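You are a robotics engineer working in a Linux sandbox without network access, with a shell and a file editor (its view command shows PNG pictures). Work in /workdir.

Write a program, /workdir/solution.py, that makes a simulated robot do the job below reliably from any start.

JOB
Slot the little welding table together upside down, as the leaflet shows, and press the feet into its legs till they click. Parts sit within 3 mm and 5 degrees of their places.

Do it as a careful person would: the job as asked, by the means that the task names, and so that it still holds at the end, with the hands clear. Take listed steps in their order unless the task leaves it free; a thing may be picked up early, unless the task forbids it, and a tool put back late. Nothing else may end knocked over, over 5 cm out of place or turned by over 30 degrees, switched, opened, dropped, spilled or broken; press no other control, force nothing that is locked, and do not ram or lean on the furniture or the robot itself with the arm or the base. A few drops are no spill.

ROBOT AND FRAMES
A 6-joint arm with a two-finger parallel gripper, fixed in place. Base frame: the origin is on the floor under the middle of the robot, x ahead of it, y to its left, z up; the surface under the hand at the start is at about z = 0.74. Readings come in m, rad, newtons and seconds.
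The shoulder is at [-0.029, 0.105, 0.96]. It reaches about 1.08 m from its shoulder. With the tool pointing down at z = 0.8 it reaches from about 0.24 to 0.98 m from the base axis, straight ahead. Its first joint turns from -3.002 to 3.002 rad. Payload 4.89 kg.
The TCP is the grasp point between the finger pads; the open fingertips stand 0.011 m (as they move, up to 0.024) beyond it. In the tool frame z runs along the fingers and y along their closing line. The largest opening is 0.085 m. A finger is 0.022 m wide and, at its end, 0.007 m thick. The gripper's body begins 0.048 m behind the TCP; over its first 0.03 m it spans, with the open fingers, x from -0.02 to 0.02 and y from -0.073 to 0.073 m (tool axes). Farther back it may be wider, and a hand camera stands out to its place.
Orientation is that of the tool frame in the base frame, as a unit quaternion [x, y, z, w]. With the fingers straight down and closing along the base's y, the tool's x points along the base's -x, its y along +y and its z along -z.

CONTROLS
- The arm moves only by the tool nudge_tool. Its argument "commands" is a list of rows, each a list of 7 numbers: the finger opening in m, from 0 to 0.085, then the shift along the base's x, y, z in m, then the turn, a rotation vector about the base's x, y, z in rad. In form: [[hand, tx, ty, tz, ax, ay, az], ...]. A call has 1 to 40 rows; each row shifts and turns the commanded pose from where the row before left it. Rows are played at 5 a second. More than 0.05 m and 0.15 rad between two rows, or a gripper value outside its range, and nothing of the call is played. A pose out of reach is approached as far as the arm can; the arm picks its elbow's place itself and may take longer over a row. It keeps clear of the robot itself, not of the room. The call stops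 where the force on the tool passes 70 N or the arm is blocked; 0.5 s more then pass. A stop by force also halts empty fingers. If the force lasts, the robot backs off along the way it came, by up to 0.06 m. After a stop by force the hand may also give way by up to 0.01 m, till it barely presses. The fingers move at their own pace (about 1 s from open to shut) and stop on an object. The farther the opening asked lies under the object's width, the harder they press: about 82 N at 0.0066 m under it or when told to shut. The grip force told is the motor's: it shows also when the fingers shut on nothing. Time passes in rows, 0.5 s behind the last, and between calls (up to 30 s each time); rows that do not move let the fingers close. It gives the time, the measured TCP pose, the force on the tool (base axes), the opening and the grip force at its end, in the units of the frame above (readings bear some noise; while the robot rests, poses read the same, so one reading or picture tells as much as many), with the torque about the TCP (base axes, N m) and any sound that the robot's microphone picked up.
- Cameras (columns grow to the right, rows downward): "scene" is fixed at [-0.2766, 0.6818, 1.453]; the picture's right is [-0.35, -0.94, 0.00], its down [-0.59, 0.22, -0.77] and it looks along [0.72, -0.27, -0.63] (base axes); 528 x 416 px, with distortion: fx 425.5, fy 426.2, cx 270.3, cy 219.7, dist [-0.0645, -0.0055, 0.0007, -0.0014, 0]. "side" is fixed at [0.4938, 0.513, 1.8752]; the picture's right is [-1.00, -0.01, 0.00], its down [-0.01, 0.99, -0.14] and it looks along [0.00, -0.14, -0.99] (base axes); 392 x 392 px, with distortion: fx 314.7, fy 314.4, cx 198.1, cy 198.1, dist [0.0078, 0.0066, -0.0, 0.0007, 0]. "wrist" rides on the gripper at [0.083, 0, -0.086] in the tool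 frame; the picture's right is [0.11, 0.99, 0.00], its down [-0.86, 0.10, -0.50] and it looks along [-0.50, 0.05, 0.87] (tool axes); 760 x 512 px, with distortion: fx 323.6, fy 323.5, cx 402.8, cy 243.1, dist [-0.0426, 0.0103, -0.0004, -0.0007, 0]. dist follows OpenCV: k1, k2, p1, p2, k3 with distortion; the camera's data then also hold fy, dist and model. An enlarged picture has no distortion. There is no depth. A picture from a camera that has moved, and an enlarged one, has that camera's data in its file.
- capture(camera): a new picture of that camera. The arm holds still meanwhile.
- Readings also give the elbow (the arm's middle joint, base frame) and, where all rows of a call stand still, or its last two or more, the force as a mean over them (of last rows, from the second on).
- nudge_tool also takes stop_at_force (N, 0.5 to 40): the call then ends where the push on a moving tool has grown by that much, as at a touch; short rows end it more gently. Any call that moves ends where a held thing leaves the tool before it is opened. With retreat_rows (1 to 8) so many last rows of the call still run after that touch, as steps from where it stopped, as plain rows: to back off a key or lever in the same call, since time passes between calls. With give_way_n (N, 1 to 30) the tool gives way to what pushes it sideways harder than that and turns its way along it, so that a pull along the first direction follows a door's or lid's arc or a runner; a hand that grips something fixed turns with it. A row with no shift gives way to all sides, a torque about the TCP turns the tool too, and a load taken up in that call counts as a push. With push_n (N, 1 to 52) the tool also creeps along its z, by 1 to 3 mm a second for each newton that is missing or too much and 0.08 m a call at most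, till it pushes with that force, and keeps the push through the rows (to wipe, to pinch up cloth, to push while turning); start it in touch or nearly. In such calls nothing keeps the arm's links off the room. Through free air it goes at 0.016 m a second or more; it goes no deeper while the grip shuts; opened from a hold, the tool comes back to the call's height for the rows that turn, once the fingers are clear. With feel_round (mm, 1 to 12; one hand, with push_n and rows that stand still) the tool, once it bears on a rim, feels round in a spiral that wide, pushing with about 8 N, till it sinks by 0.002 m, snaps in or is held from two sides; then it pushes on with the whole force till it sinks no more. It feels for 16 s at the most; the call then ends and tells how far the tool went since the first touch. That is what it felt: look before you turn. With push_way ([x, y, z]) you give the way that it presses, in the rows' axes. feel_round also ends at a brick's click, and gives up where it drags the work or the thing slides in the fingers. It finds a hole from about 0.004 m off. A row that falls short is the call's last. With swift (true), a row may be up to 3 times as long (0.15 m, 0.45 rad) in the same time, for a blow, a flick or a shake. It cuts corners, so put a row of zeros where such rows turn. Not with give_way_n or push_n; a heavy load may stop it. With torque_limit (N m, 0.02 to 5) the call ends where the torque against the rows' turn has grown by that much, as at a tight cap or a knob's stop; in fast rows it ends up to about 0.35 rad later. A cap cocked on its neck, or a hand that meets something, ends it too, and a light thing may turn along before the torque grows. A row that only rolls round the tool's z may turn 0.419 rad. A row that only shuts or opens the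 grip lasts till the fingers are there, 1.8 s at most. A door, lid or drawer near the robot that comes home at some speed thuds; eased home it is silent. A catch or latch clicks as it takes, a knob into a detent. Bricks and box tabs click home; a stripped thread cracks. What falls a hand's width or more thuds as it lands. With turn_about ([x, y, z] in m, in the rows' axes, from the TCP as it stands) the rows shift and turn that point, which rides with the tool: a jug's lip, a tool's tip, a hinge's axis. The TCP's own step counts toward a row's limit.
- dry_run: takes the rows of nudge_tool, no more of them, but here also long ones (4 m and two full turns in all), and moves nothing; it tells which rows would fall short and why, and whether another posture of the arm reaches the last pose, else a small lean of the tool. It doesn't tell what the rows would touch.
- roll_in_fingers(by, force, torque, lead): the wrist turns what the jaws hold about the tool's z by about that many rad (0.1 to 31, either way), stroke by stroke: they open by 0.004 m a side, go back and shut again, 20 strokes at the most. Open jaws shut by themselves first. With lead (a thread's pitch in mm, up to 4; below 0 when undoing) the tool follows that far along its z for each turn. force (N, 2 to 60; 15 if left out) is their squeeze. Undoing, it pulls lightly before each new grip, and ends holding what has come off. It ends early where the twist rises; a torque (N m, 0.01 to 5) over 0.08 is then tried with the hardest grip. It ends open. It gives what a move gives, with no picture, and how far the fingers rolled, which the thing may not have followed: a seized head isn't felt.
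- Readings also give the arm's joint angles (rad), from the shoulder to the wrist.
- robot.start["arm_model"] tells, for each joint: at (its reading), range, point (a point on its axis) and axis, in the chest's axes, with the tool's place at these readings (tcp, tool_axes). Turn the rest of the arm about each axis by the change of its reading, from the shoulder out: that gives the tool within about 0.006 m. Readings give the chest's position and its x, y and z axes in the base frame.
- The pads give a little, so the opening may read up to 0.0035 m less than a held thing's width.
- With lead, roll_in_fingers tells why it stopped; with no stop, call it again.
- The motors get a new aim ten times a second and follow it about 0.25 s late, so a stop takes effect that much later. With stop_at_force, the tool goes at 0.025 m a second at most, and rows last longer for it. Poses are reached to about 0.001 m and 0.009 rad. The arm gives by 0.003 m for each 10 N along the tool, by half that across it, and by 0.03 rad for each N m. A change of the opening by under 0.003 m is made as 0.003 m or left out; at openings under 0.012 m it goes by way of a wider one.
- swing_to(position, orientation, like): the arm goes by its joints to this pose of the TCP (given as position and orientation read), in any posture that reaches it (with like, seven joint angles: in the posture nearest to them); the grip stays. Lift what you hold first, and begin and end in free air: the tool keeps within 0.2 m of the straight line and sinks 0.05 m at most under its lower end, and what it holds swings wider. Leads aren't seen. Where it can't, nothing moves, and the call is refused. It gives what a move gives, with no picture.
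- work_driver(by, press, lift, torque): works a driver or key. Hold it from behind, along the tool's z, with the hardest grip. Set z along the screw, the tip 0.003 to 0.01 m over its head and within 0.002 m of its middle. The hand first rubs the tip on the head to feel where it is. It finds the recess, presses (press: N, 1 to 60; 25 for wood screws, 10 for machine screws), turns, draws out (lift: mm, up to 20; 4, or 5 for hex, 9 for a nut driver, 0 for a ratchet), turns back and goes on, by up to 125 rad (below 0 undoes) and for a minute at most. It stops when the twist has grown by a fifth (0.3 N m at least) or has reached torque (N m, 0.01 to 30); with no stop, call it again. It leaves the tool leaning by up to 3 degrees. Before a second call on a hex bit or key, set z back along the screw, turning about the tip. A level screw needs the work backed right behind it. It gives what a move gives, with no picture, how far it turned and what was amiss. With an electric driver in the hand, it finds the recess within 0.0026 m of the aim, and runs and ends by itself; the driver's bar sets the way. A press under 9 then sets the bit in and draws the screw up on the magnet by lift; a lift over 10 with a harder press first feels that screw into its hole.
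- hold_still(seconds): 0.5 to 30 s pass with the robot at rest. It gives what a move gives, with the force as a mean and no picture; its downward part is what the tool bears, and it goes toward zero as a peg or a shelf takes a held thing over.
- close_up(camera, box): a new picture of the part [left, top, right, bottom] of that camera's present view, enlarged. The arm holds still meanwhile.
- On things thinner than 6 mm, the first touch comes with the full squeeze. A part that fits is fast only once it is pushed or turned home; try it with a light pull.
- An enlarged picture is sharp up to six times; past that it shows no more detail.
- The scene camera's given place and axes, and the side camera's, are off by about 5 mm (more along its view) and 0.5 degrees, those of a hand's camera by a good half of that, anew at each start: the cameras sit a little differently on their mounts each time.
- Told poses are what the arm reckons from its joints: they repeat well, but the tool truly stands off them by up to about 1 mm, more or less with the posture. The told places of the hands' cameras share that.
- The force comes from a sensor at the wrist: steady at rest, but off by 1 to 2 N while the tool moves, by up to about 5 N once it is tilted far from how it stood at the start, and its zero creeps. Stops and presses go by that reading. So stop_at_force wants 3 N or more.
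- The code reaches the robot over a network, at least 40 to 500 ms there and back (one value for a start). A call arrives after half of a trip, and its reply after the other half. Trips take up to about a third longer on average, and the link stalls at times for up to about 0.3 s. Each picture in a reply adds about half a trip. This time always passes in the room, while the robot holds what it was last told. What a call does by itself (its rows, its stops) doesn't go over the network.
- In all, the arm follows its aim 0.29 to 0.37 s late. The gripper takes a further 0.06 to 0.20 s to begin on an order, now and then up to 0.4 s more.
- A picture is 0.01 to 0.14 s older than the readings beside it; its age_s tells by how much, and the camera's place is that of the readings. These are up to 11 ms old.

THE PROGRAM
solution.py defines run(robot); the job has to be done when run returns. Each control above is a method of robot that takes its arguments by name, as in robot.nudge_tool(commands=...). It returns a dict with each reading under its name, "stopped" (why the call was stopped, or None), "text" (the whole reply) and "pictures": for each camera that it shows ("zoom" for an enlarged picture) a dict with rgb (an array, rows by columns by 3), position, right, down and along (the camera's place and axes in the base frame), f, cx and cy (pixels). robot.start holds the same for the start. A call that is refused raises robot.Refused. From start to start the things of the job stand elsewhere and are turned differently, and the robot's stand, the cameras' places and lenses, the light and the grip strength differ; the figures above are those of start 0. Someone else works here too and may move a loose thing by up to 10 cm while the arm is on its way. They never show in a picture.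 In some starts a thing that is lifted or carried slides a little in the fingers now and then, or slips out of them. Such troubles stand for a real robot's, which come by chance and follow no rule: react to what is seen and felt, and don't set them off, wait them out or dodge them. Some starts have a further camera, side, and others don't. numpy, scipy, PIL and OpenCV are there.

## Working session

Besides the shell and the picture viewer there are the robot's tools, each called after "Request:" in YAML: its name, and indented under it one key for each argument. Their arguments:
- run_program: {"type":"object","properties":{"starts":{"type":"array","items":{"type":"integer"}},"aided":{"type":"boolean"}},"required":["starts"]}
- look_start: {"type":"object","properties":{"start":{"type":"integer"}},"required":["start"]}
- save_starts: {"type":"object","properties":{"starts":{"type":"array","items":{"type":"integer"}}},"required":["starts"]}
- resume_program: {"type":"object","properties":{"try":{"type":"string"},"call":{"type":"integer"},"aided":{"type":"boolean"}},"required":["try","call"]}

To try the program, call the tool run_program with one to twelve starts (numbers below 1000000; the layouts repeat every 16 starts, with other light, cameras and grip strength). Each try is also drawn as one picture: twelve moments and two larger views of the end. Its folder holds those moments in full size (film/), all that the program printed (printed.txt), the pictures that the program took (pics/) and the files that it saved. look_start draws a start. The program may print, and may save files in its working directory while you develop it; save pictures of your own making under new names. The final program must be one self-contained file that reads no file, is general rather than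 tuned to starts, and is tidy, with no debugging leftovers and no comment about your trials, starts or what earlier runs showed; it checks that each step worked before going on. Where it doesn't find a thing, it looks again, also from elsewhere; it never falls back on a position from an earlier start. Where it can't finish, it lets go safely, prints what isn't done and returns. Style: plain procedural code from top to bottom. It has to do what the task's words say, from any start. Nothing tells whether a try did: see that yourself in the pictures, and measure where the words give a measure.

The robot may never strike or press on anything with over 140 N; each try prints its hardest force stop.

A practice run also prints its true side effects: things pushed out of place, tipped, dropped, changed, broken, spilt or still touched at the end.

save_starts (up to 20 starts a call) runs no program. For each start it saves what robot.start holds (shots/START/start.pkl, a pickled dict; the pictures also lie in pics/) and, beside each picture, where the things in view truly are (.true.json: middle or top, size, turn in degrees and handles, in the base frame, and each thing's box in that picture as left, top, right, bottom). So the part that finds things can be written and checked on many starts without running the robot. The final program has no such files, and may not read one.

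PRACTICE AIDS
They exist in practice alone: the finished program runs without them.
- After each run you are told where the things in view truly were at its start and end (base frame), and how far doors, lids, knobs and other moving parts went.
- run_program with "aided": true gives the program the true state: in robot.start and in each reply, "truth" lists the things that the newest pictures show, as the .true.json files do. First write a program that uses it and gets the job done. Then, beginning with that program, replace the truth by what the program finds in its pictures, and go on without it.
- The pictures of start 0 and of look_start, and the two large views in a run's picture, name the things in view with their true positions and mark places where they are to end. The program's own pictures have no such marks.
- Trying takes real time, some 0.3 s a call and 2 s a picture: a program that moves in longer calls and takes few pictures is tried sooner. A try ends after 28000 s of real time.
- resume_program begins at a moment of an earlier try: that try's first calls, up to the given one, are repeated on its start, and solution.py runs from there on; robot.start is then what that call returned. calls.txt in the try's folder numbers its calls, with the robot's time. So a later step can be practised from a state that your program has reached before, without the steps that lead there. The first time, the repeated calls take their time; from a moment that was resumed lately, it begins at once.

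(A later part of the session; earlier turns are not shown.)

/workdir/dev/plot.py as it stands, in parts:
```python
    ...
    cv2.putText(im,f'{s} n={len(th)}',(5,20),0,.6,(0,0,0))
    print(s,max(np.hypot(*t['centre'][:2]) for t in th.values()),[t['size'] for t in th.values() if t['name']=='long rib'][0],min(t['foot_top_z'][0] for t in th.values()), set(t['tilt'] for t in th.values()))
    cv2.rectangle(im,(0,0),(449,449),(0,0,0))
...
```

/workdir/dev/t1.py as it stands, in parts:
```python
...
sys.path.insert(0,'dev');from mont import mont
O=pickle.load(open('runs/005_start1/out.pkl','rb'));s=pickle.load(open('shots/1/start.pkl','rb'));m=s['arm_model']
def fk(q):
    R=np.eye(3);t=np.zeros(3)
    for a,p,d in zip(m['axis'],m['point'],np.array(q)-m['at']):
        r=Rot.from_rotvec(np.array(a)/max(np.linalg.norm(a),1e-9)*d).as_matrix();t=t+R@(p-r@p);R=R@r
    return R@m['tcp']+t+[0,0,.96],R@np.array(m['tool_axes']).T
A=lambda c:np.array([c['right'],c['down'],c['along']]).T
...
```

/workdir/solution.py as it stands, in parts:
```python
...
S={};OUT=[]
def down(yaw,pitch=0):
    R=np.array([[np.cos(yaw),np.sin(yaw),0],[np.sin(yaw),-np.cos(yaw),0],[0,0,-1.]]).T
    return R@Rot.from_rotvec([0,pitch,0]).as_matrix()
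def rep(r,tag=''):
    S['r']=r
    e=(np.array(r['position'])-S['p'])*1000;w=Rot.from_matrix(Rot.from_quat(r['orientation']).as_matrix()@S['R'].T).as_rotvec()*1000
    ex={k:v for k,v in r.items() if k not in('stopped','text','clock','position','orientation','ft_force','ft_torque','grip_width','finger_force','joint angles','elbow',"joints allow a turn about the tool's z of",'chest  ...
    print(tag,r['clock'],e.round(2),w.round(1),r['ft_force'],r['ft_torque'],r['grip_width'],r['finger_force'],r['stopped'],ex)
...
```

```bash
cd /workdir; cat > dev/p1.py <<'E'
"""Slot the little welding table together upside down and press its feet home.

The order is the leaflet's: long ribs into the plate, cross ribs into the long
ribs, legs into the corner pockets, feet into the legs.  Parts are found by
fitting their edges to pictures of the wrist camera, which is first calibrated
on the plate.  Poses are 4 x 4 matrices in the base frame.  A part's frame lies
in the middle of its top face, with z up and x along its length.
"""
from types import SimpleNamespace

import cv2
import numpy as np
from scipy import fft
from scipy.optimize import least_squares
from scipy.spatial.transform import Rotation

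MM = 0.001
UP = np.array([0.0, 0.0, 1.0])
ROUGH_BENCH_HEIGHT = 0.74


class Trouble(Exception):
    """A step could not be done."""


# ---------------------------------------------------------------- geometry

def pose(shift=(0, 0, 0), turn=(0, 0, 0)):
    frame = np.eye(4)
    frame[:3, :3] = cv2.Rodrigues(np.array(turn, float))[0]
    frame[:3, 3] = shift
    return frame


def spin(angle):
    return pose(turn=(0, 0, angle))


def apply(frame, points):
    return np.asarray(points) @ frame[:3, :3].T + frame[:3, 3]


def inverse(frame):
    return np.linalg.inv(frame)


def unit(vector):
    return vector / np.maximum(np.linalg.norm(vector, axis=-1, keepdims=True), 1e-12)


def raised(frame, height):
    return pose(UP * height) @ frame


def turned_about(frame, point, turn):
    return pose(point, turn) @ pose(-np.asarray(point)) @ frame


def turn_between(start, end):
    return Rotation.from_matrix(end[:3, :3] @ start[:3, :3].T).as_rotvec()


def distance(one, other):
    return np.linalg.norm(one[:3, 3] - other[:3, 3])


def blend(start, end, share):
    shift = (end[:3, 3] - start[:3, 3]) * share
    return pose(shift) @ turned_about(start, start[:3, 3], turn_between(start, end) * share)


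def heading(vector):
    return np.arctan2(vector[1], vector[0])


def wrap(angle, period=2 * np.pi):
    return (angle + period / 2) % period - period / 2


def frame_from_axes(origin, axes):
    return pose(origin, Rotation.from_matrix(np.array(axes).T).as_rotvec())


def corners(box):
    return np.array([[x, y, z] for x in box[0] for y in box[1] for z in box[2]])


# ---------------------------------------------------------------- shapes
# Sizes are the kit's proportions in mm; its true scale is measured on the plate.
# An edge piece holds its two ends and the normals of the two faces that meet there.

def edge(start, end, pieces, normals=(UP, 0 * UP), trim=0.06):
    stops = np.linspace(trim, 1 - trim, pieces + 1)[:, None]
    points = (np.array(start) * (1 - stops) + np.array(end) * stops) * MM
    return [[a, b, *normals] for a, b in zip(points[:-1], points[1:])]


def rectangle(left, right, near, far, piece):
    ring = np.array([(left, near, 0), (right, near, 0), (right, far, 0), (left, far, 0)])
    edges = []
    for start, end in zip(ring, np.roll(ring, -1, 0)):
        length = np.linalg.norm(end - start)
        edges += edge(start, end, max(1, round(length / piece)), trim=min(0.15, 2 / length))
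    return edges


def circle(centre, radius, pieces, slopes=((0, 1), (0, 0))):
    edges = []
    for angle in np.arange(pieces) * 2 * np.pi / pieces:
        out = spin(angle)[:3, 0]
        middle, half = centre + radius * out, np.cross(UP, out) * radius * 0.08
        edges += edge(middle - half, middle + half, 1, [a * out + b * UP for a, b in slopes], 0)
    return edges


def plate_edges():
    edges = rectangle(-122, 122, -92, 92, 18)
    for x in (-45, 45):
        for y in (-76, -46, 46, 76):
            edges += rectangle(x - 10.2, x + 10.2, y - 2.2, y + 2.2, 7)
    for x in (-50, 0, 50):
        for y in (-25, 25):
            edges += circle((x, y, 0), 7.9, 12)
    return edges


def long_rib_edges():
    edges = rectangle(-71.7, 71.7, -2, 2, 9)
    for left, right in ((80.3, 101.7), (110.3, 116)):
        edges += rectangle(left, right, -2, 2, 7) + rectangle(-right, -left, -2, 2, 7)
    return edges


def leg_edges():
    edges = rectangle(-10.5, 10.5, -10.5, 10.5, 5)
    for angle in np.arange(4) * np.pi / 2:
        out, side = spin(angle)[:3, :2].T
        start, end = 12.5 * out - 10 * side, 12.5 * out + 10 * side
        edges += edge(start, end, 4, (UP, out))
        edges += edge(start - 109.5 * UP, end - 109.5 * UP, 3, (-UP, out))
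        for bend in np.radians([0, 22.5, 45, 67.5, 90]):
            top = 10 * (out + side) + 2.5 * spin(angle + bend)[:3, 0]
            faces = [spin(angle + np.clip(bend + d, 0, np.pi / 2))[:3, 0] for d in (-0.2, 0.2)]
            edges += edge(top, top - 110 * UP, 8, faces)
    return edges


def foot_edges():
    bevel = (0.83, 0.55)
    edges = circle((0, 0, 0), 12.5, 24, ((0, 1), bevel))
    edges += circle((0, 0, -3), 14.5, 24, (bevel, (1, 0)))
    edges += circle((0, 0, -14), 14.5, 24, ((1, 0), (0, -1)))
    return edges


def kind(name, edges, size, symmetry):
    box = np.array([[-size[0] / 2, size[0] / 2], [-size[1] / 2, size[1] / 2], [-size[2], 0]])
    return SimpleNamespace(name=name, edges=np.array(edges), box=box * MM, symmetry=symmetry)


PLATE = kind("plate", plate_edges(), (244, 184, 8), 2)
LONG_RIB = kind("long rib", long_rib_edges(), (236, 4, 39.5), 2)
CROSS_RIB = kind("cross rib", rectangle(-88, 88, -2, 2, 9), (176, 4, 32), 2)
LEG = kind("leg", leg_edges(), (25, 25, 110), 4)
FOOT = kind("foot", foot_edges(), (29, 29, 23), 24)


def fingertip_reach(opening):
    """How far the fingertips stand beyond the TCP; they swing back as they open."""
    return np.sqrt(0.057 ** 2 - (opening / 2 - 0.005) ** 2) - 0.0325


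def hand_boxes(opening):
    """The hand in the tool frame: fingers and their links, then body and cameras."""
    gap, tip = opening / 2 / MM, fingertip_reach(opening) / MM
    finger = [[(-11, 11), (gap, gap + 7), (tip - 38, tip)],
              [(-8, 8), (gap + 7, gap + 13.5), (tip - 44, tip - 6)],
              [(-19, 19), (gap, gap + 32), (tip - 62, tip - 42)],
              [(-19, 19), (gap / 2, 50 + gap / 2), (-60, tip - 62)],
              [(-19, 19), (0, 63 + gap / 4), (-95, -55)]]
    mirrored = [[x, (-y[1], -y[0]), z] for x, y, z in finger]
    body = [[(-38, 38), (-38, 38), (-200, -95)],
            [(58, 102), (-22, 22), (-125, -78)],
            [(-58, -33), (-14, 14), (-125, -83)]]
    return np.array(finger + mirrored + body) * MM


# ---------------------------------------------------------------- the arm

def camera_frame(picture):
    return frame_from_axes(picture["position"], [picture[k] for k in ("right", "down", "along")])


def connect(robot):
    """Collect the arm's measures and its present state."""
    start, model = robot.start, robot.start["arm_model"]
    chest = frame_from_axes(start["chest position"], start["chest axes"])
    tool = chest @ frame_from_axes(model["tcp"], model["tool_axes"])
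    points, hinge = apply(chest, model["point"]), chest[:3, :3] @ model["axis"][1]
    span = [np.linalg.norm(np.cross(points[b] - points[a], hinge)) for a, b in ((1, 3), (3, 4))]
    wrist = apply(inverse(tool), points[5])
    camera = start["pictures"]["wrist"]
    return SimpleNamespace(
        robot=robot, reading=start, aim=tool, opening=0.085, camera=camera,
        mount=inverse(tool) @ camera_frame(camera), mount_error=np.eye(4),
        shoulder=points[0], upper=span[0], fore=span[1], aside=(points[5] - points[0]) @ hinge,
        wrist_link=np.hypot(*wrist[:2]), hand_length=-wrist[2],
        roll_limit=model["range"][6][1] - 0.06)


def measured(arm):
    return pose(arm.reading["position"], Rotation.from_quat(arm.reading["orientation"]).as_rotvec())


def outward(arm, point):
    return unit((point - arm.shoulder) * [1, 1, 0])


def posture(arm, tool):
    """For a tool pose: the reach to spare, the last joint's angle and points along the arm."""
    wrist = tool[:3, 3] - arm.hand_length * tool[:3, 2] - arm.shoulder
    swing = heading(wrist) - np.arcsin(min(1, arm.aside / np.hypot(*wrist[:2])))
    hinge = spin(swing)[:3, 1]
    back = unit(np.cross(hinge, tool[:3, 2]))
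    knuckle = wrist + arm.wrist_link * back
    end = knuckle - arm.aside * hinge
    length = np.linalg.norm(end)
    along = (length ** 2 + arm.upper ** 2 - arm.fore ** 2) / (2 * length)
    rise = np.sqrt(max(arm.upper ** 2 - along ** 2, 0))
    elbow = (along * end + rise * np.cross(end, hinge)) / length
    roll = np.arctan2(-back @ tool[:3, 1], back @ tool[:3, 0])
    links = [np.linspace(a, b, 8) for a, b in ((wrist, knuckle), (knuckle, end), (end, elbow))]
    return arm.upper + arm.fore - length - 0.008, roll, np.vstack(links) + arm.shoulder


def reachable(arm, tool):
    spare, roll, _ = posture(arm, tool)
    return 0 < spare < 0.55 and abs(roll) < arm.roll_limit


def leaned(arm, tool, angle):
    """The tool turned about its TCP so that the fingers point away from the robot."""
    return turned_about(tool, tool[:3, 3], np.cross(outward(arm, tool[:3, 3]), UP) * angle)


def within_reach(arm, tool):
    for angle in np.arange(0, 0.9, 0.02):
        if posture(arm, leaned(arm, tool, angle))[0] > 0:
            break
    return leaned(arm, tool, angle)


def fingers_down(point, yaw):
    return pose(point, (0, 0, yaw)) @ pose(turn=(np.pi, 0, 0))


def move(arm, goals, step=0.045, rest=0, **options):
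    """Go straight from goal to goal.  Tells whether the arm got through without a stop."""
    path = [arm.aim]
    for goal in goals:
        start = path[-1]
        rows = max(distance(start, goal) / step, np.linalg.norm(turn_between(start, goal)) / 0.14)
        path += [blend(start, goal, share) for share in np.linspace(0, 1, int(rows) + 2)[1:]]
    path += [path[-1]] * rest
    for first in range(0, len(path) - 1, 40):
        part = path[first:first + 41]
        rows = [[arm.opening, *(b[:3, 3] - a[:3, 3]), *turn_between(a, b)]
                for a, b in zip(part[:-1], part[1:])]
        arm.reading = arm.robot.nudge_tool(commands=np.round(rows, 7).tolist(), **options)
        arm.aim = part[-1]
        if arm.reading["stopped"]:
            here = measured(arm)
            line = [blend(a, b, share) for a, b in zip(part[:-1], part[1:])
                    for share in np.linspace(0, 1, int(distance(a, b) / 0.0002) + 2)]
            arm.aim = min(line, key=lambda on: distance(on, here)
                          + 0.02 * np.abs(on - here)[:3, :3].max())
            return False
    return True


def glide(arm, goals):
    """Move through free air, where the readings also correct the record of the aim."""
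    done = move(arm, goals, rest=2)
    if done:
        here = measured(arm)
        astray = distance(arm.aim, here) > 0.003 or np.abs(arm.aim - here)[:3, :3].max() > 0.025
        arm.aim = blend(arm.aim, here, 1 if astray else 0.2)
        if astray:
            done = move(arm, goals[-1:], rest=2)
    return done


def route(arm, goal, height):
    """Up, round the robot at a safe height without overwinding the wrist, and down."""
    ends = []
    for tool in (arm.aim, goal):
        top = within_reach(arm, raised(tool, max(0, height - tool[2, 3])))
        offset = top[:3, 3] - arm.shoulder
        local = spin(-heading(offset)) @ top
        axis = np.cross(-UP, local[:3, 2])
        lean = unit(axis) * np.arctan2(np.linalg.norm(axis), -local[2, 2])
        roll = posture(arm, tool)[1]
        roll += wrap(np.pi - heading((pose(turn=-lean) @ local)[:3, 0]) - roll)
        ends.append([heading(offset), np.hypot(*offset[:2]), offset[2], roll, *lean])
    change = np.abs(np.subtract(*ends))
    count = int(max(np.linalg.norm(change[:3]) / 0.04, (change[0] + change[3:].sum()) / 0.13))
    way = [within_reach(arm, pose(arm.shoulder, UP * swing) @ pose((radius, 0, z), lean)
                        @ fingers_down((0, 0, 0), np.pi - roll))
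           for swing, radius, z, roll, *lean in np.linspace(*ends, count + 2)]
    climbs = [[within_reach(arm, raised(tool, z)) for z in np.arange(0.04, height - tool[2, 3], 0.04)]
              for tool in (arm.aim, goal)]
    return climbs[0] + way + climbs[1][::-1] + [goal]


# ---------------------------------------------------------------- pictures

def project(lens, frame, points):
    """Pixels of points in the base frame, for a camera at this frame."""
    local = (np.asarray(points) - frame[:3, 3]) @ frame[:3, :3]
    flat = local[..., :2] / np.maximum(local[..., 2:], 0.005)
    if lens.get("dist") is not None:
        k1, k2, p1, p2, k3 = lens["dist"]
        square = np.minimum((flat ** 2).sum(-1, keepdims=True), 3.5)
        radial = 1 + square * (k1 + square * (k2 + square * k3))
        flat = flat * (radial + 2 * (flat @ [p2, p1])[..., None]) + square * [p2, p1]
    return flat * [lens["f"], lens.get("fy", lens["f"])] + [lens["cx"], lens["cy"]]


def paint(mask, view, points):
    pixels = np.clip(project(view.lens, view.frame, points), -5000, 5000)
    cv2.fillConvexPoly(mask, cv2.convexHull(np.round(pixels).astype(np.int32)), 1)


def make_view(arm, picture):
    told = camera_frame(picture)
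    view = SimpleNamespace(
        lens=picture, told=told, frame=told @ arm.mount_error, tool=told @ inverse(arm.mount),
        image=cv2.GaussianBlur(picture["rgb"].astype(np.float32), (0, 0), 0.7))
    hand = np.zeros(view.image.shape[:2], np.uint8)
    for box in hand_boxes(arm.reading["grip_width"])[:10]:
        paint(hand, view, apply(view.tool, corners(box)))
    hand[[0, -1]] = hand[:, [0, -1]] = 1
    view.free = 1 - cv2.dilate(hand, np.ones((7, 7))).astype(np.float32)
    return view


def photograph(arm, points=None):
    """A picture of the wrist camera, enlarged on the given points."""
    if points is None:
        return make_view(arm, arm.robot.capture(camera="wrist")["pictures"]["wrist"])
    size = np.array(arm.camera["rgb"].shape[1::-1])
    pixels = project(arm.camera, measured(arm) @ arm.mount @ arm.mount_error, points)
    low, high = np.clip(pixels.min(0), 0, size), np.clip(pixels.max(0), 0, size)
    half = size / 2 * np.clip(((high - low) / size).max(), 0.2, 0.9)
    middle = np.clip((low + high) / 2, half, size - half)
    box = [int(round(value)) for value in (*(middle - half), *(middle + half))]
    return make_view(arm, arm.robot.close_up(camera="wrist", box=box)["pictures"]["zoom"])


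def disc(centre, radius):
    return np.array([centre + radius * spin(angle)[:3, 0] for angle in np.arange(0, 6.2, 0.39)])


def sample(image, pixels, method=cv2.INTER_LINEAR):
    flat = pixels.reshape(len(pixels), -1, 2).astype(np.float32)
    return cv2.remap(image, flat, None, method).reshape(pixels.shape[:-1] + image.shape[2:])


def ground_grid(centre, radius, cell):
    steps = np.arange(-radius, radius, cell)
    x, y = np.meshgrid(steps, steps)
    return np.dstack([x, y, 0 * x]) + centre


def from_above(view, grid):
    """The picture laid onto a grid of points, and where that grid is in sight."""
    pixels = project(view.lens, view.frame, grid)
    return sample(view.image, pixels), sample(view.free, pixels) > 0.99


def edge_field(views, grid):
    """Edges on a level grid as complex numbers: doubled direction, strength up to 1."""
    total, count = 0, 0
    for view in views:
        image, seen = from_above(view, grid)
        seen = cv2.erode(seen.astype(np.uint8), np.ones((5, 5)))
        rows, columns = np.gradient(cv2.GaussianBlur(np.log(image + 15), (0, 0), 0.8), axis=(0, 1))
        doubled = ((columns + 1j * rows) ** 2).mean(2)
        total = total + seen * doubled / (np.abs(doubled) + 0.03 ** 2)
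        count = count + seen
    return (total / np.maximum(count, 1)).astype(np.complex64)


def match_outline(views, edges, scale, centre, radius, yaws, cell, count):
    """The level poses near centre at which the edges of a top face match best."""
    grid = ground_grid(centre, radius, cell)
    side = len(grid)
    size = fft.next_fast_len(side + int(np.abs(edges[:, :2, :2]).max() * 1.5 / cell))
    spectrum = fft.fft2(edge_field(views, grid), (size, size))
    best, best_yaw = np.zeros((side, side), np.float32), np.zeros((side, side))
    for yaw in yaws:
        ends = apply(spin(yaw), edges[:, :2]) * scale / cell
        cells = np.round(-ends.mean(1)).astype(int) % size
        kernel = np.zeros((size, size), np.complex64)
        np.add.at(kernel, (cells[:, 1], cells[:, 0]), -np.exp(-2j * heading((ends[:, 1] - ends[:, 0]).T)))
        score = fft.ifft2(spectrum * fft.fft2(kernel)).real[:side, :side] / len(edges)
        best_yaw[score > best] = yaw
        best = np.maximum(best, score)
    peaks = np.argwhere((best == cv2.dilate(best, np.ones((9, 9)))) & (best > 0.15))
    peaks = sorted(map(tuple, peaks), key=lambda at: -best[at])[:count]
    return [(best[at], pose(grid[at], UP * best_yaw[at])) for at in peaks]


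def find_edges(view, edges, frame, scale, reach):
    """Look across each edge piece in sight, up to reach (m), for an edge in the picture."""
    ends = apply(frame, edges[:, :2] * scale)
    sight = view.frame[:3, 3] - ends.mean(1)
    facing = np.einsum("nij,nj->ni", edges[:, 2:] @ frame[:3, :3].T, sight) > 0
    rounded = (edges[:, 2] * edges[:, 3]).sum(1) > 0.9
    pixels = project(view.lens, view.frame, ends)
    shown = np.where(rounded, facing[:, 0] != facing[:, 1], facing.any(1))
    shown &= (sample(view.free, pixels) > 0.99).all(1)
    if not shown.any():
        return None
    middle, along = pixels[shown].mean(1), pixels[shown, 1] - pixels[shown, 0]
    normal = unit(along[:, ::-1] * [-1, 1])
    span = np.clip(np.ceil(reach * view.lens["f"] / np.linalg.norm(sight[shown], axis=1).mean()), 2, 60)
    offsets = np.arange(-span - 1, span + 1.1, 0.5)
    comb = (middle[:, None, None] + along[:, None, None] * np.linspace(-0.5, 0.5, 7)[:, None, None]
            + normal[:, None, None] * offsets[:, None])
    profile = sample(view.image, comb, cv2.INTER_CUBIC).mean(1)
    slope = np.linalg.norm(profile[:, 2:] - profile[:, :-2], axis=2)
    before, here, after = slope[:, :-2], slope[:, 1:-1], slope[:, 2:]
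    contrast = here / (profile[:, 2:-2].mean(2) + 30)
    peak = (here >= before) & (here > after) & (contrast > 0.03)
    peak &= sample(view.free, comb[:, 3, 2:-2]) > 0.99
    merit = peak * np.sqrt(contrast) * np.exp(-(offsets[2:-2] / span) ** 2)
    at = np.arange(len(middle)), merit.argmax(1)
    bend = np.minimum(before[at] - 2 * here[at] + after[at], -1e-6)
    offset = offsets[2:-2][at[1]] + 0.25 * (before[at] - after[at]) / bend
    found = merit[at] > 0
    return SimpleNamespace(view=view, points=edges[shown, :2].mean(1)[found], normal=normal[found],
                           pixels=(middle + normal * offset[:, None])[found], span=span,
                           shown=shown, matched=found & (np.abs(offset) < 1))


def edge_errors(hits, camera, frame, scale):
    """How far the found edges lie from the model's, with stray ones played down."""
    pixels = project(hits.view.lens, camera, apply(frame, hits.points * scale))
    error = ((pixels - hits.pixels) * hits.normal).sum(1) / (0.25 * hits.span)
    return np.sign(error) * np.sqrt(np.log1p(error ** 2))


def fit_pose(views, edges, frame, scale, spread, reaches):
    """Fit a part's pose to the pictures.  Gives it and the share of its edges that match.

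    spread tells how far it may be off: along and about its own three axes.
    """
    def placed(values):
        return frame @ pose(*(values * spread).reshape(2, 3))

    def look(reach):
        found = [find_edges(view, edges, placed(change), scale, reach) for view in views]
        return [hits for hits in found if hits]

    def errors(values):
        return np.concatenate([edge_errors(hits, hits.view.frame, placed(values), scale)
                               for hits in seen] + [values])

    change = np.zeros(6)
    for reach in reaches:
        seen = look(reach)
        change = least_squares(errors, change, max_nfev=12).x
    seen = look(0)
    shown = sum(hits.shown.sum() for hits in seen)
    return placed(change), sum(hits.matched.sum() for hits in seen) / max(shown, 12)


# ---------------------------------------------------------------- the plate

def calibrate(arm, bench, views, reaches):
    """Fit the plate's pose, the kit's scale and the wrist camera's mount to the pictures."""
    spread = np.array([0.02, 0.02, 0.01, 0.002, 0.002, 0.1, 0.05] + [0.004] * 3 + [0.006] * 3)
    level, scale = pose(bench.plate[:3, 3], UP * heading(bench.plate[:3, 0])), bench.scale

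    def unpack(values):
        values = values * spread
        return level @ pose(values[:3], values[3:6]), scale + values[6], pose(values[7:10], values[10:])

    def errors(values):
        plate, size, mount = unpack(values)
        return np.concatenate([edge_errors(hits, hits.view.told @ mount, plate, size)
                               for hits in seen] + [2 * values])

    change = np.r_[np.zeros(7), arm.mount_error[:3, 3], turn_between(np.eye(4), arm.mount_error)] / spread
    for reach in reaches:
        seen = [find_edges(view, PLATE.edges, bench.plate, bench.scale, reach) for view in views]
        seen = [hits for hits in seen if hits]
        change = least_squares(errors, change, max_nfev=20).x
        bench.plate, bench.scale, arm.mount_error = unpack(change)
        for view in views:
            view.frame = view.told @ arm.mount_error
    bench.height = bench.plate[2, 3] + PLATE.box[2, 0] * bench.scale
    return sum(hits.matched.sum() for hits in seen) / (len(PLATE.edges) * len(views))


def viewpoint(arm, bench, target, away, roll=0.0, slant=0.0):
    """A tool pose from which the camera sees the target past the fingers."""
    ray = pose(turn=(0, -0.17, 0))[:3, 2]
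    for extra in np.arange(0, 0.9, 0.05):
        tool = leaned(arm, fingers_down(target, heading(-outward(arm, target)) - roll), slant + extra)
        length = away
        while (tool @ pose(-arm.mount[:3, 3] - ray * length))[2, 3] < bench.height + 0.19:
            length += 0.01
        tool = tool @ pose(-arm.mount[:3, 3] - ray * length)
        if reachable(arm, tool):
            return tool
    raise Trouble("no place to look from")


def travel(arm, bench, goal, height=0.2):
    return glide(arm, route(arm, goal, bench.height + height))


def find_plate(arm, bench):
    """Search from where the scene camera points outwards, and calibrate on the plate."""
    scene = arm.robot.start["pictures"]["scene"]
    focus = scene["position"] + scene["along"] * (ROUGH_BENCH_HEIGHT - scene["position"][2]) / scene["along"][2]
    for swing in (0, 0.35, -0.35, 0.8, -0.8, 1.3, -1.3):
        bench.height, arm.mount_error = ROUGH_BENCH_HEIGHT, np.eye(4)
        centre = apply(spin(swing), focus) + 0.008 * UP
        travel(arm, bench, viewpoint(arm, bench, centre, 0.5))
        views = [photograph(arm)]
        matches = [(score, scale, frame) for scale in np.arange(0.86, 1.15, 0.02)
                   for score, frame in match_outline(views, PLATE.edges, scale, centre, 0.38,
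                                                     np.arange(0, np.pi, 0.03), 0.0025, 1)]
        if not matches:
            continue
        _, bench.scale, bench.plate = max(matches, key=lambda match: match[0])
        if calibrate(arm, bench, views, (0.006, 0.004, 0, 0)) < 0.35:
            continue
        for roll, slant in ((0, 0.45), (1.7, 0), (0, 0), (-1.7, 0)):
            travel(arm, bench, viewpoint(arm, bench, bench.plate[:3, 3], 0.28, roll, slant))
            views.append(photograph(arm, apply(bench.plate, corners(PLATE.box * bench.scale * 1.1))))
            support = calibrate(arm, bench, views, (0.008, 0.005, 0.003, 0.002, 0, 0))
        if support > 0.55:
            return views
    raise Trouble("the plate was not found")

E
cat > dev/hook.py <<'E'

# ---- debugging hooks
import pickle as _pk, time as _tm, traceback as _tb
np.set_printoptions(precision=2,suppress=True,linewidth=200)
_V=[];_L=[];_X={}
def log(*a):
    _L.append(' '.join(str(np.round(x,4)) if isinstance(x,(float,np.floating)) else str(x) for x in a))
class _R:
    def __init__(s,r): s._r=r;s.start=r.start;s.Refused=r.Refused;s.n=0
    def __getattr__(s,k):
        def f(**kw):
            r=getattr(s._r,k)(**kw);s.n+=1;_X['n']=s.n;_X['truth']=r.get('truth')
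            if 'position' in r:
                ex={a:b for a,b in r.items() if a not in('stopped','text','clock','position','orientation','ft_force','ft_torque','grip_width','finger_force','joint angles','elbow',"joints allow a turn about the tool's z of",'chest position','chest axes','truth','pictures','mean force') and not a.startswith('stopped in')}
                log(f'  #{s.n}',r['clock'],len(kw.get('commands',[])),r['position'],r['ft_force'],r['ft_torque'],r['grip_width'],r['finger_force'],(r['stopped'] or '')[:110].replace('the force on the tool changed by as much as was asked; the commanded pose now lies on the ','F '),ex or '')
            return r
        return f
_mv=make_view
def make_view(arm,picture):
    v=_mv(arm,picture);_X['arm']=arm
    _V.append(dict(n=_X.get('n'),pic={k:x for k,x in picture.items() if k!='rgb'},grip=arm.reading['grip_width'],truth=_X.get('truth')));log(f'  #{_X.get("n")} picture')
    v.n=_X.get('n');return v
_cal=calibrate
def calibrate(arm,bench,views,reaches):
    r=_cal(arm,bench,views,reaches);_X['bench']=bench
    log('calib',len(views),r,bench.plate[:3,3]*1000,np.degrees(heading(bench.plate[:3,0])),bench.plate[:2,2]*1000,bench.scale,arm.mount_error[:3,3]*1000,turn_between(np.eye(4),arm.mount_error)*1000);return r
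_run=run
def run(robot):
    t=_tm.process_time()
    try: _run(_R(robot))
    except Exception: log(_tb.format_exc());print(_tb.format_exc()[-600:])
    finally:
        log('cpu',_tm.process_time()-t)
        a=_X.get('arm');b=_X.get('bench')
        _pk.dump(dict(views=_V,start=robot.start,err=a and a.mount_error,bench=b and {k:v for k,v in vars(b).items() if k!='views'}),open('dbg.pkl','wb'))
        open('log.txt','w').write('\n'.join(_L)+'\n')
E
cat > dev/x1.py <<'E'
def run(robot):
    arm=connect(robot);bench=SimpleNamespace()
    find_plate(arm,bench)
    log('roll',posture(arm,measured(arm))[1],arm.reading['joint angles'],posture(arm,measured(arm))[2][-1],arm.reading['elbow'])
    c=bench.plate[:3,3];o=outward(arm,c);t=np.cross(UP,o)
    for u,v,d,z in[(-.3,.0,.5,.2),(-.35,.05,.42,0),(0,.15,.45,0),(.35,.05,.42,0),(.3,0,.5,.2)]:
        p=c+t*u+o*v;travel(arm,bench,viewpoint(arm,bench,p,d));photograph(arm)
        if z: photograph(arm,disc(p,z))
    for name in('long rib','cross rib'):
        p=np.mean([x['centre'] for x in robot.start['truth'] if x['name']==name],0)
        for roll,slant in((0,0),(0,.35)):
            travel(arm,bench,viewpoint(arm,bench,p,.3,roll,slant));photograph(arm,disc(p,.14))
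    for name in('rubber foot','table leg'):
        p=np.array(max([x['centre'] for x in robot.start['truth'] if x['name']==name],key=lambda p:np.hypot(*p[:2])))
        travel(arm,bench,viewpoint(arm,bench,p,.36));photograph(arm,disc(p,.14))
E
cat dev/p1.py dev/x1.py dev/hook.py > solution.py; python3 -c "
import pickle,numpy as np,solution as S
from types import SimpleNamespace as N
d=pickle.load(open('shots/0/start.pkl','rb'));a=S.connect(N(start=d));print({k:v for k,v in vars(a).items() if k not in('robot','reading','camera')});print(S.posture(a,a.aim)[:2],S.posture(a,a.aim)[2][-1],d['elbow'])
b=N(height=.74)
g=S.viewpoint(a,b,np.array([.6,.5,.74]),.3,2.5);w=S.route(a,g,1.0);print([round(S.posture(a,x)[1],2) for x in w],S.distance(w[0],a.aim),S.turn_between(w[0],a.aim),S.turn_between(w[-2],g))
"; head -c 300 runs/002_start1/printed.txt
```

```text
{'aim': array([[-1.  ,  0.  ,  0.  ,  0.42],
       [ 0.  ,  1.  ,  0.  ,  0.48],
       [-0.  ,  0.  , -1.  ,  1.01],
       [ 0.  ,  0.  ,  0.  ,  1.  ]]), 'opening': 0.085, 'mount': array([[ 0.11, -0.86, -0.5 ,  0.08],
       [ 0.99,  0.1 ,  0.05, -0.  ],
       [ 0.  , -0.5 ,  0.87, -0.09],
       [ 0.  ,  0.  ,  0.  ,  1.  ]]), 'mount_error': array([[1., 0., 0., 0.],
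       [0., 1., 0., 0.],
       [0., 0., 1., 0.],
       [0., 0., 0., 1.]]), 'shoulder': array([0.06, 0.  , 0.96]), 'upper': np.float64(0.4249896053874982), 'fore': np.float64(0.39204037505740724), 'aside': np.float64(0.13399059), 'wrist_link': np.float64(0.10001666650870794), 'hand_length': np.float64(0.24202590030921467), 'roll_limit': 2.99433}
(np.float64(0.2457468813507705), np.float64(0.7021273096987124)) [0.14 0.07 1.37] [0.137, 0.0739, 1.371]
[np.float64(0.7), np.float64(0.82), np.float64(0.93), np.float64(1.04), np.float64(1.15), np.float64(1.27), np.float64(1.38), np.float64(1.49), np.float64(1.61), np.float64(1.72), np.float64(1.83), np.float64(1.94), np.float64(2.06), np.float64(2.17), np.float64(2.28), np.float64(2.28), np.float64(2.28)] 1.1102230246251565e-16 [-0. -0.  0.] [0. 0. 0.]
[{'name': 'long rib', 'centre': [0.27, 0.598, 0.76], 'size': [0.252, 0.004, 0.042], 'yaw': -55.0, 'tilt': 0, 'foot_top_z': [0.739, 0.781]}, {'name': 'cross rib', 'centre': [0.616, 0.21, 0.764], 'size': [0.004, 0.188, 0.034], 'yaw': -55.0, 'tilt': 0, 'foot_top_z': [0.747, 0.781]}, {'name': 'table leg
```

Request:
run_program:
  starts: [14,10,3,4,8,13,9,22]
  aided: true

```text
start 14: the program ran to its end; ended at 71 s after 34 calls; force stops 0; side effects: none; picture: runs/007_start14/film.png
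truly, at the start (base frame, m): long rib middle [0.373, 0.548, 0.767], turned -57.0 degrees; cross rib middle [0.704, 0.14, 0.771], turned -57.0 degrees; table leg middle [0.42, 0.756, 0.796], turned -33.0 degrees; long rib middle [0.406, 0.569, 0.767], turned -57.0 degrees; cross rib middle [0.725, 0.107, 0.771], turned -57.0 degrees; table leg middle [0.594, 0.647, 0.796], turned -37.0 degrees; long rib middle [0.438, 0.59, 0.767], turned -57.0 degrees; cross rib middle [0.741, 0.071, 0.771], turned -57.0 degrees; table leg middle [0.527, 0.613, 0.796], turned -46.0 degrees; long rib middle [0.47, 0.61, 0.767], turned -57.0 degrees; cross rib middle [0.768, 0.031, 0.771], turned -68.0 degrees; table leg middle [0.598, 0.593, 0.796], turned -79.0 degrees; rubber foot middle [0.75, 0.258, 0.754], turned -19.0 degrees; rubber foot middle [1.011, 0.164, 0.754], turned -133.0 degrees; rubber foot middle [0.688, -0.05, 0.754], turned -132.0 degrees; rubber foot middle [0.88, -0.034, 0.754], turned -11.0 degrees
truly, at the end (base frame, m): long rib middle [0.373, 0.548, 0.767], turned -57.0 degrees; cross rib middle [0.704, 0.14, 0.771], turned -57.0 degrees; table leg middle [0.42, 0.756, 0.796], turned -33.0 degrees; long rib middle [0.406, 0.569, 0.767], turned -57.0 degrees; cross rib middle [0.725, 0.107, 0.771], turned -57.0 degrees; table leg middle [0.594, 0.647, 0.796], turned -37.0 degrees; long rib middle [0.438, 0.59, 0.767], turned -57.0 degrees; cross rib middle [0.741, 0.071, 0.771], turned -57.0 degrees; table leg middle [0.527, 0.613, 0.796], turned -46.0 degrees; long rib middle [0.47, 0.61, 0.767], turned -57.0 degrees; cross rib middle [0.768, 0.031, 0.771], turned -68.0 degrees; table leg middle [0.598, 0.593, 0.796], turned -79.0 degrees; rubber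 foot middle [0.75, 0.258, 0.754], turned -19.0 degrees; rubber foot middle [1.011, 0.164, 0.754], turned -133.0 degrees; rubber foot middle [0.688, -0.05, 0.754], turned -132.0 degrees; rubber foot middle [0.88, -0.034, 0.754], turned -11.0 degrees

start 10: the program ran to its end; ended at 65 s after 34 calls; force stops 0; side effects: none; picture: runs/007_start10/film.png
truly, at the start (base frame, m): long rib middle [0.341, 0.67, 0.763], turned -42.0 degrees; cross rib middle [0.765, 0.368, 0.767], turned -42.0 degrees; table leg middle [0.346, 0.885, 0.794], turned -49.0 degrees; long rib middle [0.369, 0.701, 0.763], turned -42.0 degrees; cross rib middle [0.796, 0.339, 0.767], turned -42.0 degrees; table leg middle [0.457, 0.804, 0.794], turned -24.0 degrees; long rib middle [0.398, 0.732, 0.763], turned -42.0 degrees; cross rib middle [0.827, 0.311, 0.767], turned -42.0 degrees; table leg middle [0.489, 0.761, 0.794], turned -26.0 degrees; long rib middle [0.426, 0.763, 0.763], turned -42.0 degrees; cross rib middle [0.858, 0.282, 0.767], turned -42.0 degrees; table leg middle [0.533, 0.75, 0.794], turned -31.0 degrees; rubber foot middle [1.024, 0.359, 0.748], turned -129.0 degrees; rubber foot middle [0.917, 0.404, 0.748], turned 127.0 degrees; rubber foot middle [0.619, 0.394, 0.748], turned 117.0 degrees; rubber foot middle [0.933, 0.235, 0.748], turned -166.0 degrees
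truly, at the end (base frame, m): long rib middle [0.341, 0.67, 0.763], turned -42.0 degrees; cross rib middle [0.765, 0.368, 0.767], turned -42.0 degrees; table leg middle [0.346, 0.885, 0.794], turned -49.0 degrees; long rib middle [0.369, 0.701, 0.763], turned -42.0 degrees; cross rib middle [0.796, 0.339, 0.767], turned -42.0 degrees; table leg middle [0.457, 0.804, 0.794], turned -24.0 degrees; long rib middle [0.398, 0.732, 0.763], turned -42.0 degrees; cross rib middle [0.827, 0.311, 0.767], turned -42.0 degrees; table leg middle [0.489, 0.761, 0.794], turned -26.0 degrees; long rib middle [0.426, 0.763, 0.763], turned -42.0 degrees; cross rib middle [0.858, 0.282, 0.767], turned -42.0 degrees; table leg middle [0.533, 0.75, 0.794], turned -31.0 degrees; rubber foot middle [1.024, 0.359, 0.748], turned -129.0 degrees; rubber foot middle [0.917, 0.404, 0.748], turned 127.0 degrees; rubber foot middle [0.619, 0.394, 0.748], turned 117.0 degrees; rubber foot middle [0.933, 0.235, 0.748], turned -166.0 degrees

start 3: the program ran to its end; ended at 75 s after 34 calls; force stops 0; side effects: none; picture: runs/007_start3/film.png
truly, at the start (base frame, m): long rib middle [0.384, 0.67, 0.776], turned -50.0 degrees; cross rib middle [0.763, 0.313, 0.78], turned -50.0 degrees; table leg middle [0.561, 0.885, 0.807], turned -32.0 degrees; long rib middle [0.416, 0.697, 0.776], turned -50.0 degrees; cross rib middle [0.79, 0.281, 0.78], turned -50.0 degrees; table leg middle [0.637, 0.818, 0.807], turned -54.0 degrees; long rib middle [0.448, 0.724, 0.776], turned -50.0 degrees; cross rib middle [0.817, 0.249, 0.78], turned -50.0 degrees; table leg middle [0.576, 0.789, 0.807], turned -54.0 degrees; long rib middle [0.48, 0.751, 0.776], turned -50.0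 degrees; cross rib middle [0.844, 0.217, 0.78], turned -50.0 degrees; table leg middle [0.599, 0.667, 0.807], turned -48.0 degrees; rubber foot middle [0.571, 0.334, 0.761], turned -73.0 degrees; rubber foot middle [0.832, 0.1, 0.761], turned -52.0 degrees; rubber foot middle [0.87, 0.175, 0.761], turned 162.0 degrees; rubber foot middle [0.864, 0.419, 0.761], turned -75.0 degrees
truly, at the end (base frame, m): long rib middle [0.384, 0.67, 0.776], turned -50.0 degrees; cross rib middle [0.763, 0.313, 0.78], turned -50.0 degrees; table leg middle [0.561, 0.885, 0.807], turned -32.0 degrees; long rib middle [0.416, 0.697, 0.776], turned -50.0 degrees; cross rib middle [0.79, 0.281, 0.78], turned -50.0 degrees; table leg middle [0.637, 0.818, 0.807], turned -54.0 degrees; long rib middle [0.448, 0.724, 0.776], turned -50.0 degrees; cross rib middle [0.817, 0.249, 0.78], turned -50.0 degrees; table leg middle [0.576, 0.789, 0.807], turned -54.0 degrees; long rib middle [0.48, 0.751, 0.776], turned -50.0 degrees; cross rib middle [0.844, 0.217, 0.78], turned -50.0 degrees; table leg middle [0.599, 0.667, 0.807], turned -48.0 degrees; rubber foot middle [0.571, 0.334, 0.761], turned -73.0 degrees; rubber foot middle [0.832, 0.1, 0.761], turned -52.0 degrees; rubber foot middle [0.87, 0.175, 0.761], turned 162.0 degrees; rubber foot middle [0.864, 0.419, 0.761], turned -75.0 degrees

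start 4: the program ran to its end; ended at 74 s after 34 calls; force stops 0; side effects: none; picture: runs/007_start4/film.png
truly, at the start (base frame, m): long rib middle [0.196, 0.73, 0.774], turned -47.0 degrees; cross rib middle [0.596, 0.391, 0.777], turned -47.0 degrees; table leg middle [0.223, 0.927, 0.803], turned -57.0 degrees; long rib middle [0.225, 0.757, 0.774], turned -47.0 degrees; cross rib middle [0.623, 0.362, 0.777], turned -47.0 degrees; table leg middle [0.473, 0.929, 0.803], turned -49.0 degrees; long rib middle [0.254, 0.784, 0.774], turned -47.0 degrees; cross rib middle [0.65, 0.334, 0.777], turned -47.0 degrees; table leg middle [0.335, 0.82, 0.803], turned -51.0 degrees; long rib middle [0.282, 0.811, 0.774], turned -47.0 degrees; cross rib middle [0.677, 0.305, 0.777], turned -47.0 degrees; table leg middle [0.53, 0.745, 0.803], turned -32.0 degrees; rubber foot middle [0.824, 0.341, 0.76], turned -166.0 degrees; rubber foot middle [0.615, 0.455, 0.76], turned 96.0 degrees; rubber foot middle [0.667, 0.602, 0.76], turned -115.0 degrees; rubber foot middle [0.46, 0.381, 0.76], turned -51.0 degrees
truly, at the end (base frame, m): long rib middle [0.196, 0.73, 0.774], turned -47.0 degrees; cross rib middle [0.596, 0.391, 0.777], turned -47.0 degrees; table leg middle [0.223, 0.927, 0.803], turned -57.0 degrees; long rib middle [0.225, 0.757, 0.774], turned -47.0 degrees; cross rib middle [0.623, 0.362, 0.777], turned -47.0 degrees; table leg middle [0.473, 0.929, 0.803], turned -49.0 degrees; long rib middle [0.254, 0.784, 0.774], turned -47.0 degrees; cross rib middle [0.65, 0.334, 0.777], turned -47.0 degrees; table leg middle [0.335, 0.82, 0.803], turned -51.0 degrees; long rib middle [0.282, 0.811, 0.774], turned -47.0 degrees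; cross rib middle [0.677, 0.305, 0.777], turned -47.0 degrees; table leg middle [0.53, 0.745, 0.803], turned -32.0 degrees; rubber foot middle [0.824, 0.341, 0.76], turned -166.0 degrees; rubber foot middle [0.615, 0.455, 0.76], turned 96.0 degrees; rubber foot middle [0.667, 0.602, 0.76], turned -115.0 degrees; rubber foot middle [0.46, 0.381, 0.76], turned -51.0 degrees

start 8: the program ran to its end; ended at 69 s after 34 calls; force stops 0; side effects: none; picture: runs/007_start8/film.png
truly, at the start (base frame, m): long rib middle [0.262, 0.612, 0.771], turned -46.0 degrees; cross rib middle [0.663, 0.275, 0.775], turned -46.0 degrees; table leg middle [0.48, 0.833, 0.8], turned -38.0 degrees; long rib middle [0.29, 0.639, 0.771], turned -46.0 degrees; cross rib middle [0.69, 0.247, 0.775], turned -46.0 degrees; table leg middle [0.394, 0.774, 0.8], turned -70.0 degrees; long rib middle [0.319, 0.666, 0.771], turned -46.0 degrees; cross rib middle [0.717, 0.218, 0.775], turned -46.0 degrees; table leg middle [0.483, 0.627, 0.8], turned -48.0 degrees; long rib middle [0.347, 0.694, 0.771], turned -46.0 degrees; cross rib middle [0.745, 0.19, 0.775], turned -46.0 degrees; table leg middle [0.612, 0.625, 0.8], turned -93.0 degrees; rubber foot middle [0.503, 0.723, 0.758], turned 157.0 degrees; rubber foot middle [0.512, 0.274, 0.758], turned -154.0 degrees; rubber foot middle [0.773, 0.486, 0.758], turned 153.0 degrees; rubber foot middle [0.744, 0.416, 0.758], turned -2.0 degrees
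truly, at the end (base frame, m): long rib middle [0.262, 0.612, 0.771], turned -46.0 degrees; cross rib middle [0.663, 0.275, 0.775], turned -46.0 degrees; table leg middle [0.48, 0.833, 0.8], turned -38.0 degrees; long rib middle [0.29, 0.639, 0.771], turned -46.0 degrees; cross rib middle [0.69, 0.247, 0.775], turned -46.0 degrees; table leg middle [0.394, 0.774, 0.8], turned -70.0 degrees; long rib middle [0.319, 0.666, 0.771], turned -46.0 degrees; cross rib middle [0.717, 0.218, 0.775], turned -46.0 degrees; table leg middle [0.483, 0.627, 0.8], turned -48.0 degrees; long rib middle [0.347, 0.694, 0.771], turned -46.0 degrees; cross rib middle [0.745, 0.19, 0.775], turned -46.0 degrees; table leg middle [0.612, 0.625, 0.8], turned -93.0 degrees; rubber foot middle [0.503, 0.723, 0.758], turned 157.0 degrees; rubber foot middle [0.512, 0.274, 0.758], turned -154.0 degrees; rubber foot middle [0.773, 0.486, 0.758], turned 153.0 degrees; rubber foot middle [0.744, 0.416, 0.758], turned -2.0 degrees

start 13: the program ran to its end; ended at 63 s after 34 calls; force stops 0; side effects: none; picture: runs/007_start13/film.png
truly, at the start (base frame, m): long rib middle [0.183, 0.64, 0.77], turned -44.0 degrees; cross rib middle [0.597, 0.322, 0.774], turned -44.0 degrees; table leg middle [0.409, 0.785, 0.801], turned -26.0 degrees; long rib middle [0.212, 0.669, 0.77], turned -44.0 degrees; cross rib middle [0.626, 0.293, 0.774], turned -44.0 degrees; table leg middle [0.242, 0.81, 0.801], turned -91.0 degrees; long rib middle [0.241, 0.699, 0.77], turned -44.0 degrees; cross rib middle [0.656, 0.264, 0.774], turned -44.0 degrees; table leg middle [0.34, 0.732, 0.801], turned -48.0 degrees; long rib middle [0.27, 0.728, 0.77], turned -44.0 degrees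; cross rib middle [0.685, 0.235, 0.774], turned -44.0 degrees; table leg middle [0.387, 0.691, 0.801], turned -5.0 degrees; rubber foot middle [0.329, 0.393, 0.756], turned -133.0 degrees; rubber foot middle [0.575, 0.606, 0.756], turned 78.0 degrees; rubber foot middle [0.88, 0.284, 0.756], turned -64.0 degrees; rubber foot middle [0.434, 0.257, 0.756], turned -19.0 degrees
truly, at the end (base frame, m): long rib middle [0.183, 0.64, 0.77], turned -44.0 degrees; cross rib middle [0.597, 0.322, 0.774], turned -44.0 degrees; table leg middle [0.409, 0.785, 0.801], turned -26.0 degrees; long rib middle [0.212, 0.669, 0.77], turned -44.0 degrees; cross rib middle [0.626, 0.293, 0.774], turned -44.0 degrees; table leg middle [0.242, 0.81, 0.801], turned -91.0 degrees; long rib middle [0.241, 0.699, 0.77], turned -44.0 degrees; cross rib middle [0.656, 0.264, 0.774], turned -44.0 degrees; table leg middle [0.34, 0.732, 0.801], turned -48.0 degrees; long rib middle [0.27, 0.728, 0.77], turned -44.0 degrees; cross rib middle [0.685, 0.235, 0.774], turned -44.0 degrees; table leg middle [0.387, 0.691, 0.801], turned -5.0 degrees; rubber foot middle [0.329, 0.393, 0.756], turned -133.0 degrees; rubber foot middle [0.575, 0.606, 0.756], turned 78.0 degrees; rubber foot middle [0.88, 0.284, 0.756], turned -64.0 degrees; rubber foot middle [0.434, 0.257, 0.756], turned -19.0 degrees

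start 9: the program ran to its end; ended at 77 s after 34 calls; force stops 0; side effects: none; picture: runs/007_start9/film.png
truly, at the start (base frame, m): long rib middle [0.288, 0.676, 0.759], turned -44.0 degrees; cross rib middle [0.703, 0.35, 0.762], turned -44.0 degrees; table leg middle [0.398, 0.872, 0.786], turned -68.0 degrees; long rib middle [0.314, 0.702, 0.759], turned -44.0 degrees; cross rib middle [0.722, 0.316, 0.762], turned -45.0 degrees; table leg middle [0.409, 0.811, 0.786], turned -48.0 degrees; long rib middle [0.34, 0.729, 0.759], turned -44.0 degrees; cross rib middle [0.756, 0.298, 0.762], turned -44.0 degrees; table leg middle [0.426, 0.759, 0.786], turned -38.0 degrees; long rib middle [0.366, 0.755, 0.759], turned -44.0 degrees; cross rib middle [0.782, 0.272, 0.762], turned -44.0 degrees; table leg middle [0.452, 0.649, 0.786], turned -80.0 degrees; rubber foot middle [0.817, 0.525, 0.746], turned 32.0 degrees; rubber foot middle [0.446, 0.481, 0.746], turned 29.0 degrees; rubber foot middle [0.757, 0.508, 0.746], turned -88.0 degrees; rubber foot middle [0.926, 0.457, 0.746], turned -81.0 degrees
truly, at the end (base frame, m): long rib middle [0.288, 0.676, 0.759], turned -44.0 degrees; cross rib middle [0.703, 0.35, 0.762], turned -44.0 degrees; table leg middle [0.398, 0.872, 0.786], turned -68.0 degrees; long rib middle [0.314, 0.702, 0.759], turned -44.0 degrees; cross rib middle [0.722, 0.316, 0.762], turned -45.0 degrees; table leg middle [0.409, 0.811, 0.786], turned -48.0 degrees; long rib middle [0.34, 0.729, 0.759], turned -44.0 degrees; cross rib middle [0.756, 0.298, 0.762], turned -44.0 degrees; table leg middle [0.426, 0.759, 0.786], turned -38.0 degrees; long rib middle [0.366, 0.755, 0.759], turned -44.0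 degrees; cross rib middle [0.782, 0.272, 0.762], turned -44.0 degrees; table leg middle [0.452, 0.649, 0.786], turned -80.0 degrees; rubber foot middle [0.817, 0.525, 0.746], turned 32.0 degrees; rubber foot middle [0.446, 0.481, 0.746], turned 29.0 degrees; rubber foot middle [0.757, 0.508, 0.746], turned -88.0 degrees; rubber foot middle [0.926, 0.457, 0.746], turned -81.0 degrees

start 22: the program ran to its end; ended at 65 s after 34 calls; force stops 0; side effects: none; picture: runs/007_start22/film.png
truly, at the start (base frame, m): long rib middle [0.226, 0.58, 0.763], turned -49.0 degrees; cross rib middle [0.613, 0.23, 0.767], turned -49.0 degrees; table leg middle [0.451, 0.824, 0.794], turned -67.0 degrees; long rib middle [0.257, 0.607, 0.763], turned -49.0 degrees; cross rib middle [0.641, 0.199, 0.767], turned -49.0 degrees; table leg middle [0.439, 0.727, 0.794], turned -44.0 degrees; long rib middle [0.288, 0.634, 0.763], turned -49.0 degrees; cross rib middle [0.668, 0.168, 0.767], turned -49.0 degrees; table leg middle [0.384, 0.66, 0.794], turned -73.0 degrees; long rib middle [0.32, 0.661, 0.763], turned -49.0 degrees; cross rib middle [0.686, 0.129, 0.767], turned -48.0 degrees; table leg middle [0.446, 0.625, 0.794], turned -32.0 degrees; rubber foot middle [0.77, 0.269, 0.748], turned -151.0 degrees; rubber foot middle [0.832, 0.019, 0.748], turned 121.0 degrees; rubber foot middle [0.44, 0.243, 0.748], turned 28.0 degrees; rubber foot middle [0.877, 0.402, 0.748], turned 24.0 degrees
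truly, at the end (base frame, m): long rib middle [0.226, 0.58, 0.763], turned -49.0 degrees; cross rib middle [0.613, 0.23, 0.767], turned -49.0 degrees; table leg middle [0.451, 0.824, 0.794], turned -67.0 degrees; long rib middle [0.257, 0.607, 0.763], turned -49.0 degrees; cross rib middle [0.641, 0.199, 0.767], turned -49.0 degrees; table leg middle [0.439, 0.727, 0.794], turned -44.0 degrees; long rib middle [0.288, 0.634, 0.763], turned -49.0 degrees; cross rib middle [0.668, 0.168, 0.767], turned -49.0 degrees; table leg middle [0.384, 0.66, 0.794], turned -73.0 degrees; long rib middle [0.32, 0.661, 0.763], turned -49.0 degrees; cross rib middle [0.686, 0.129, 0.767], turned -48.0 degrees; table leg middle [0.446, 0.625, 0.794], turned -32.0 degrees; rubber foot middle [0.77, 0.269, 0.748], turned -151.0 degrees; rubber foot middle [0.832, 0.019, 0.748], turned 121.0 degrees; rubber foot middle [0.44, 0.243, 0.748], turned 28.0 degrees; rubber foot middle [0.877, 0.402, 0.748], turned 24.0 degrees
```

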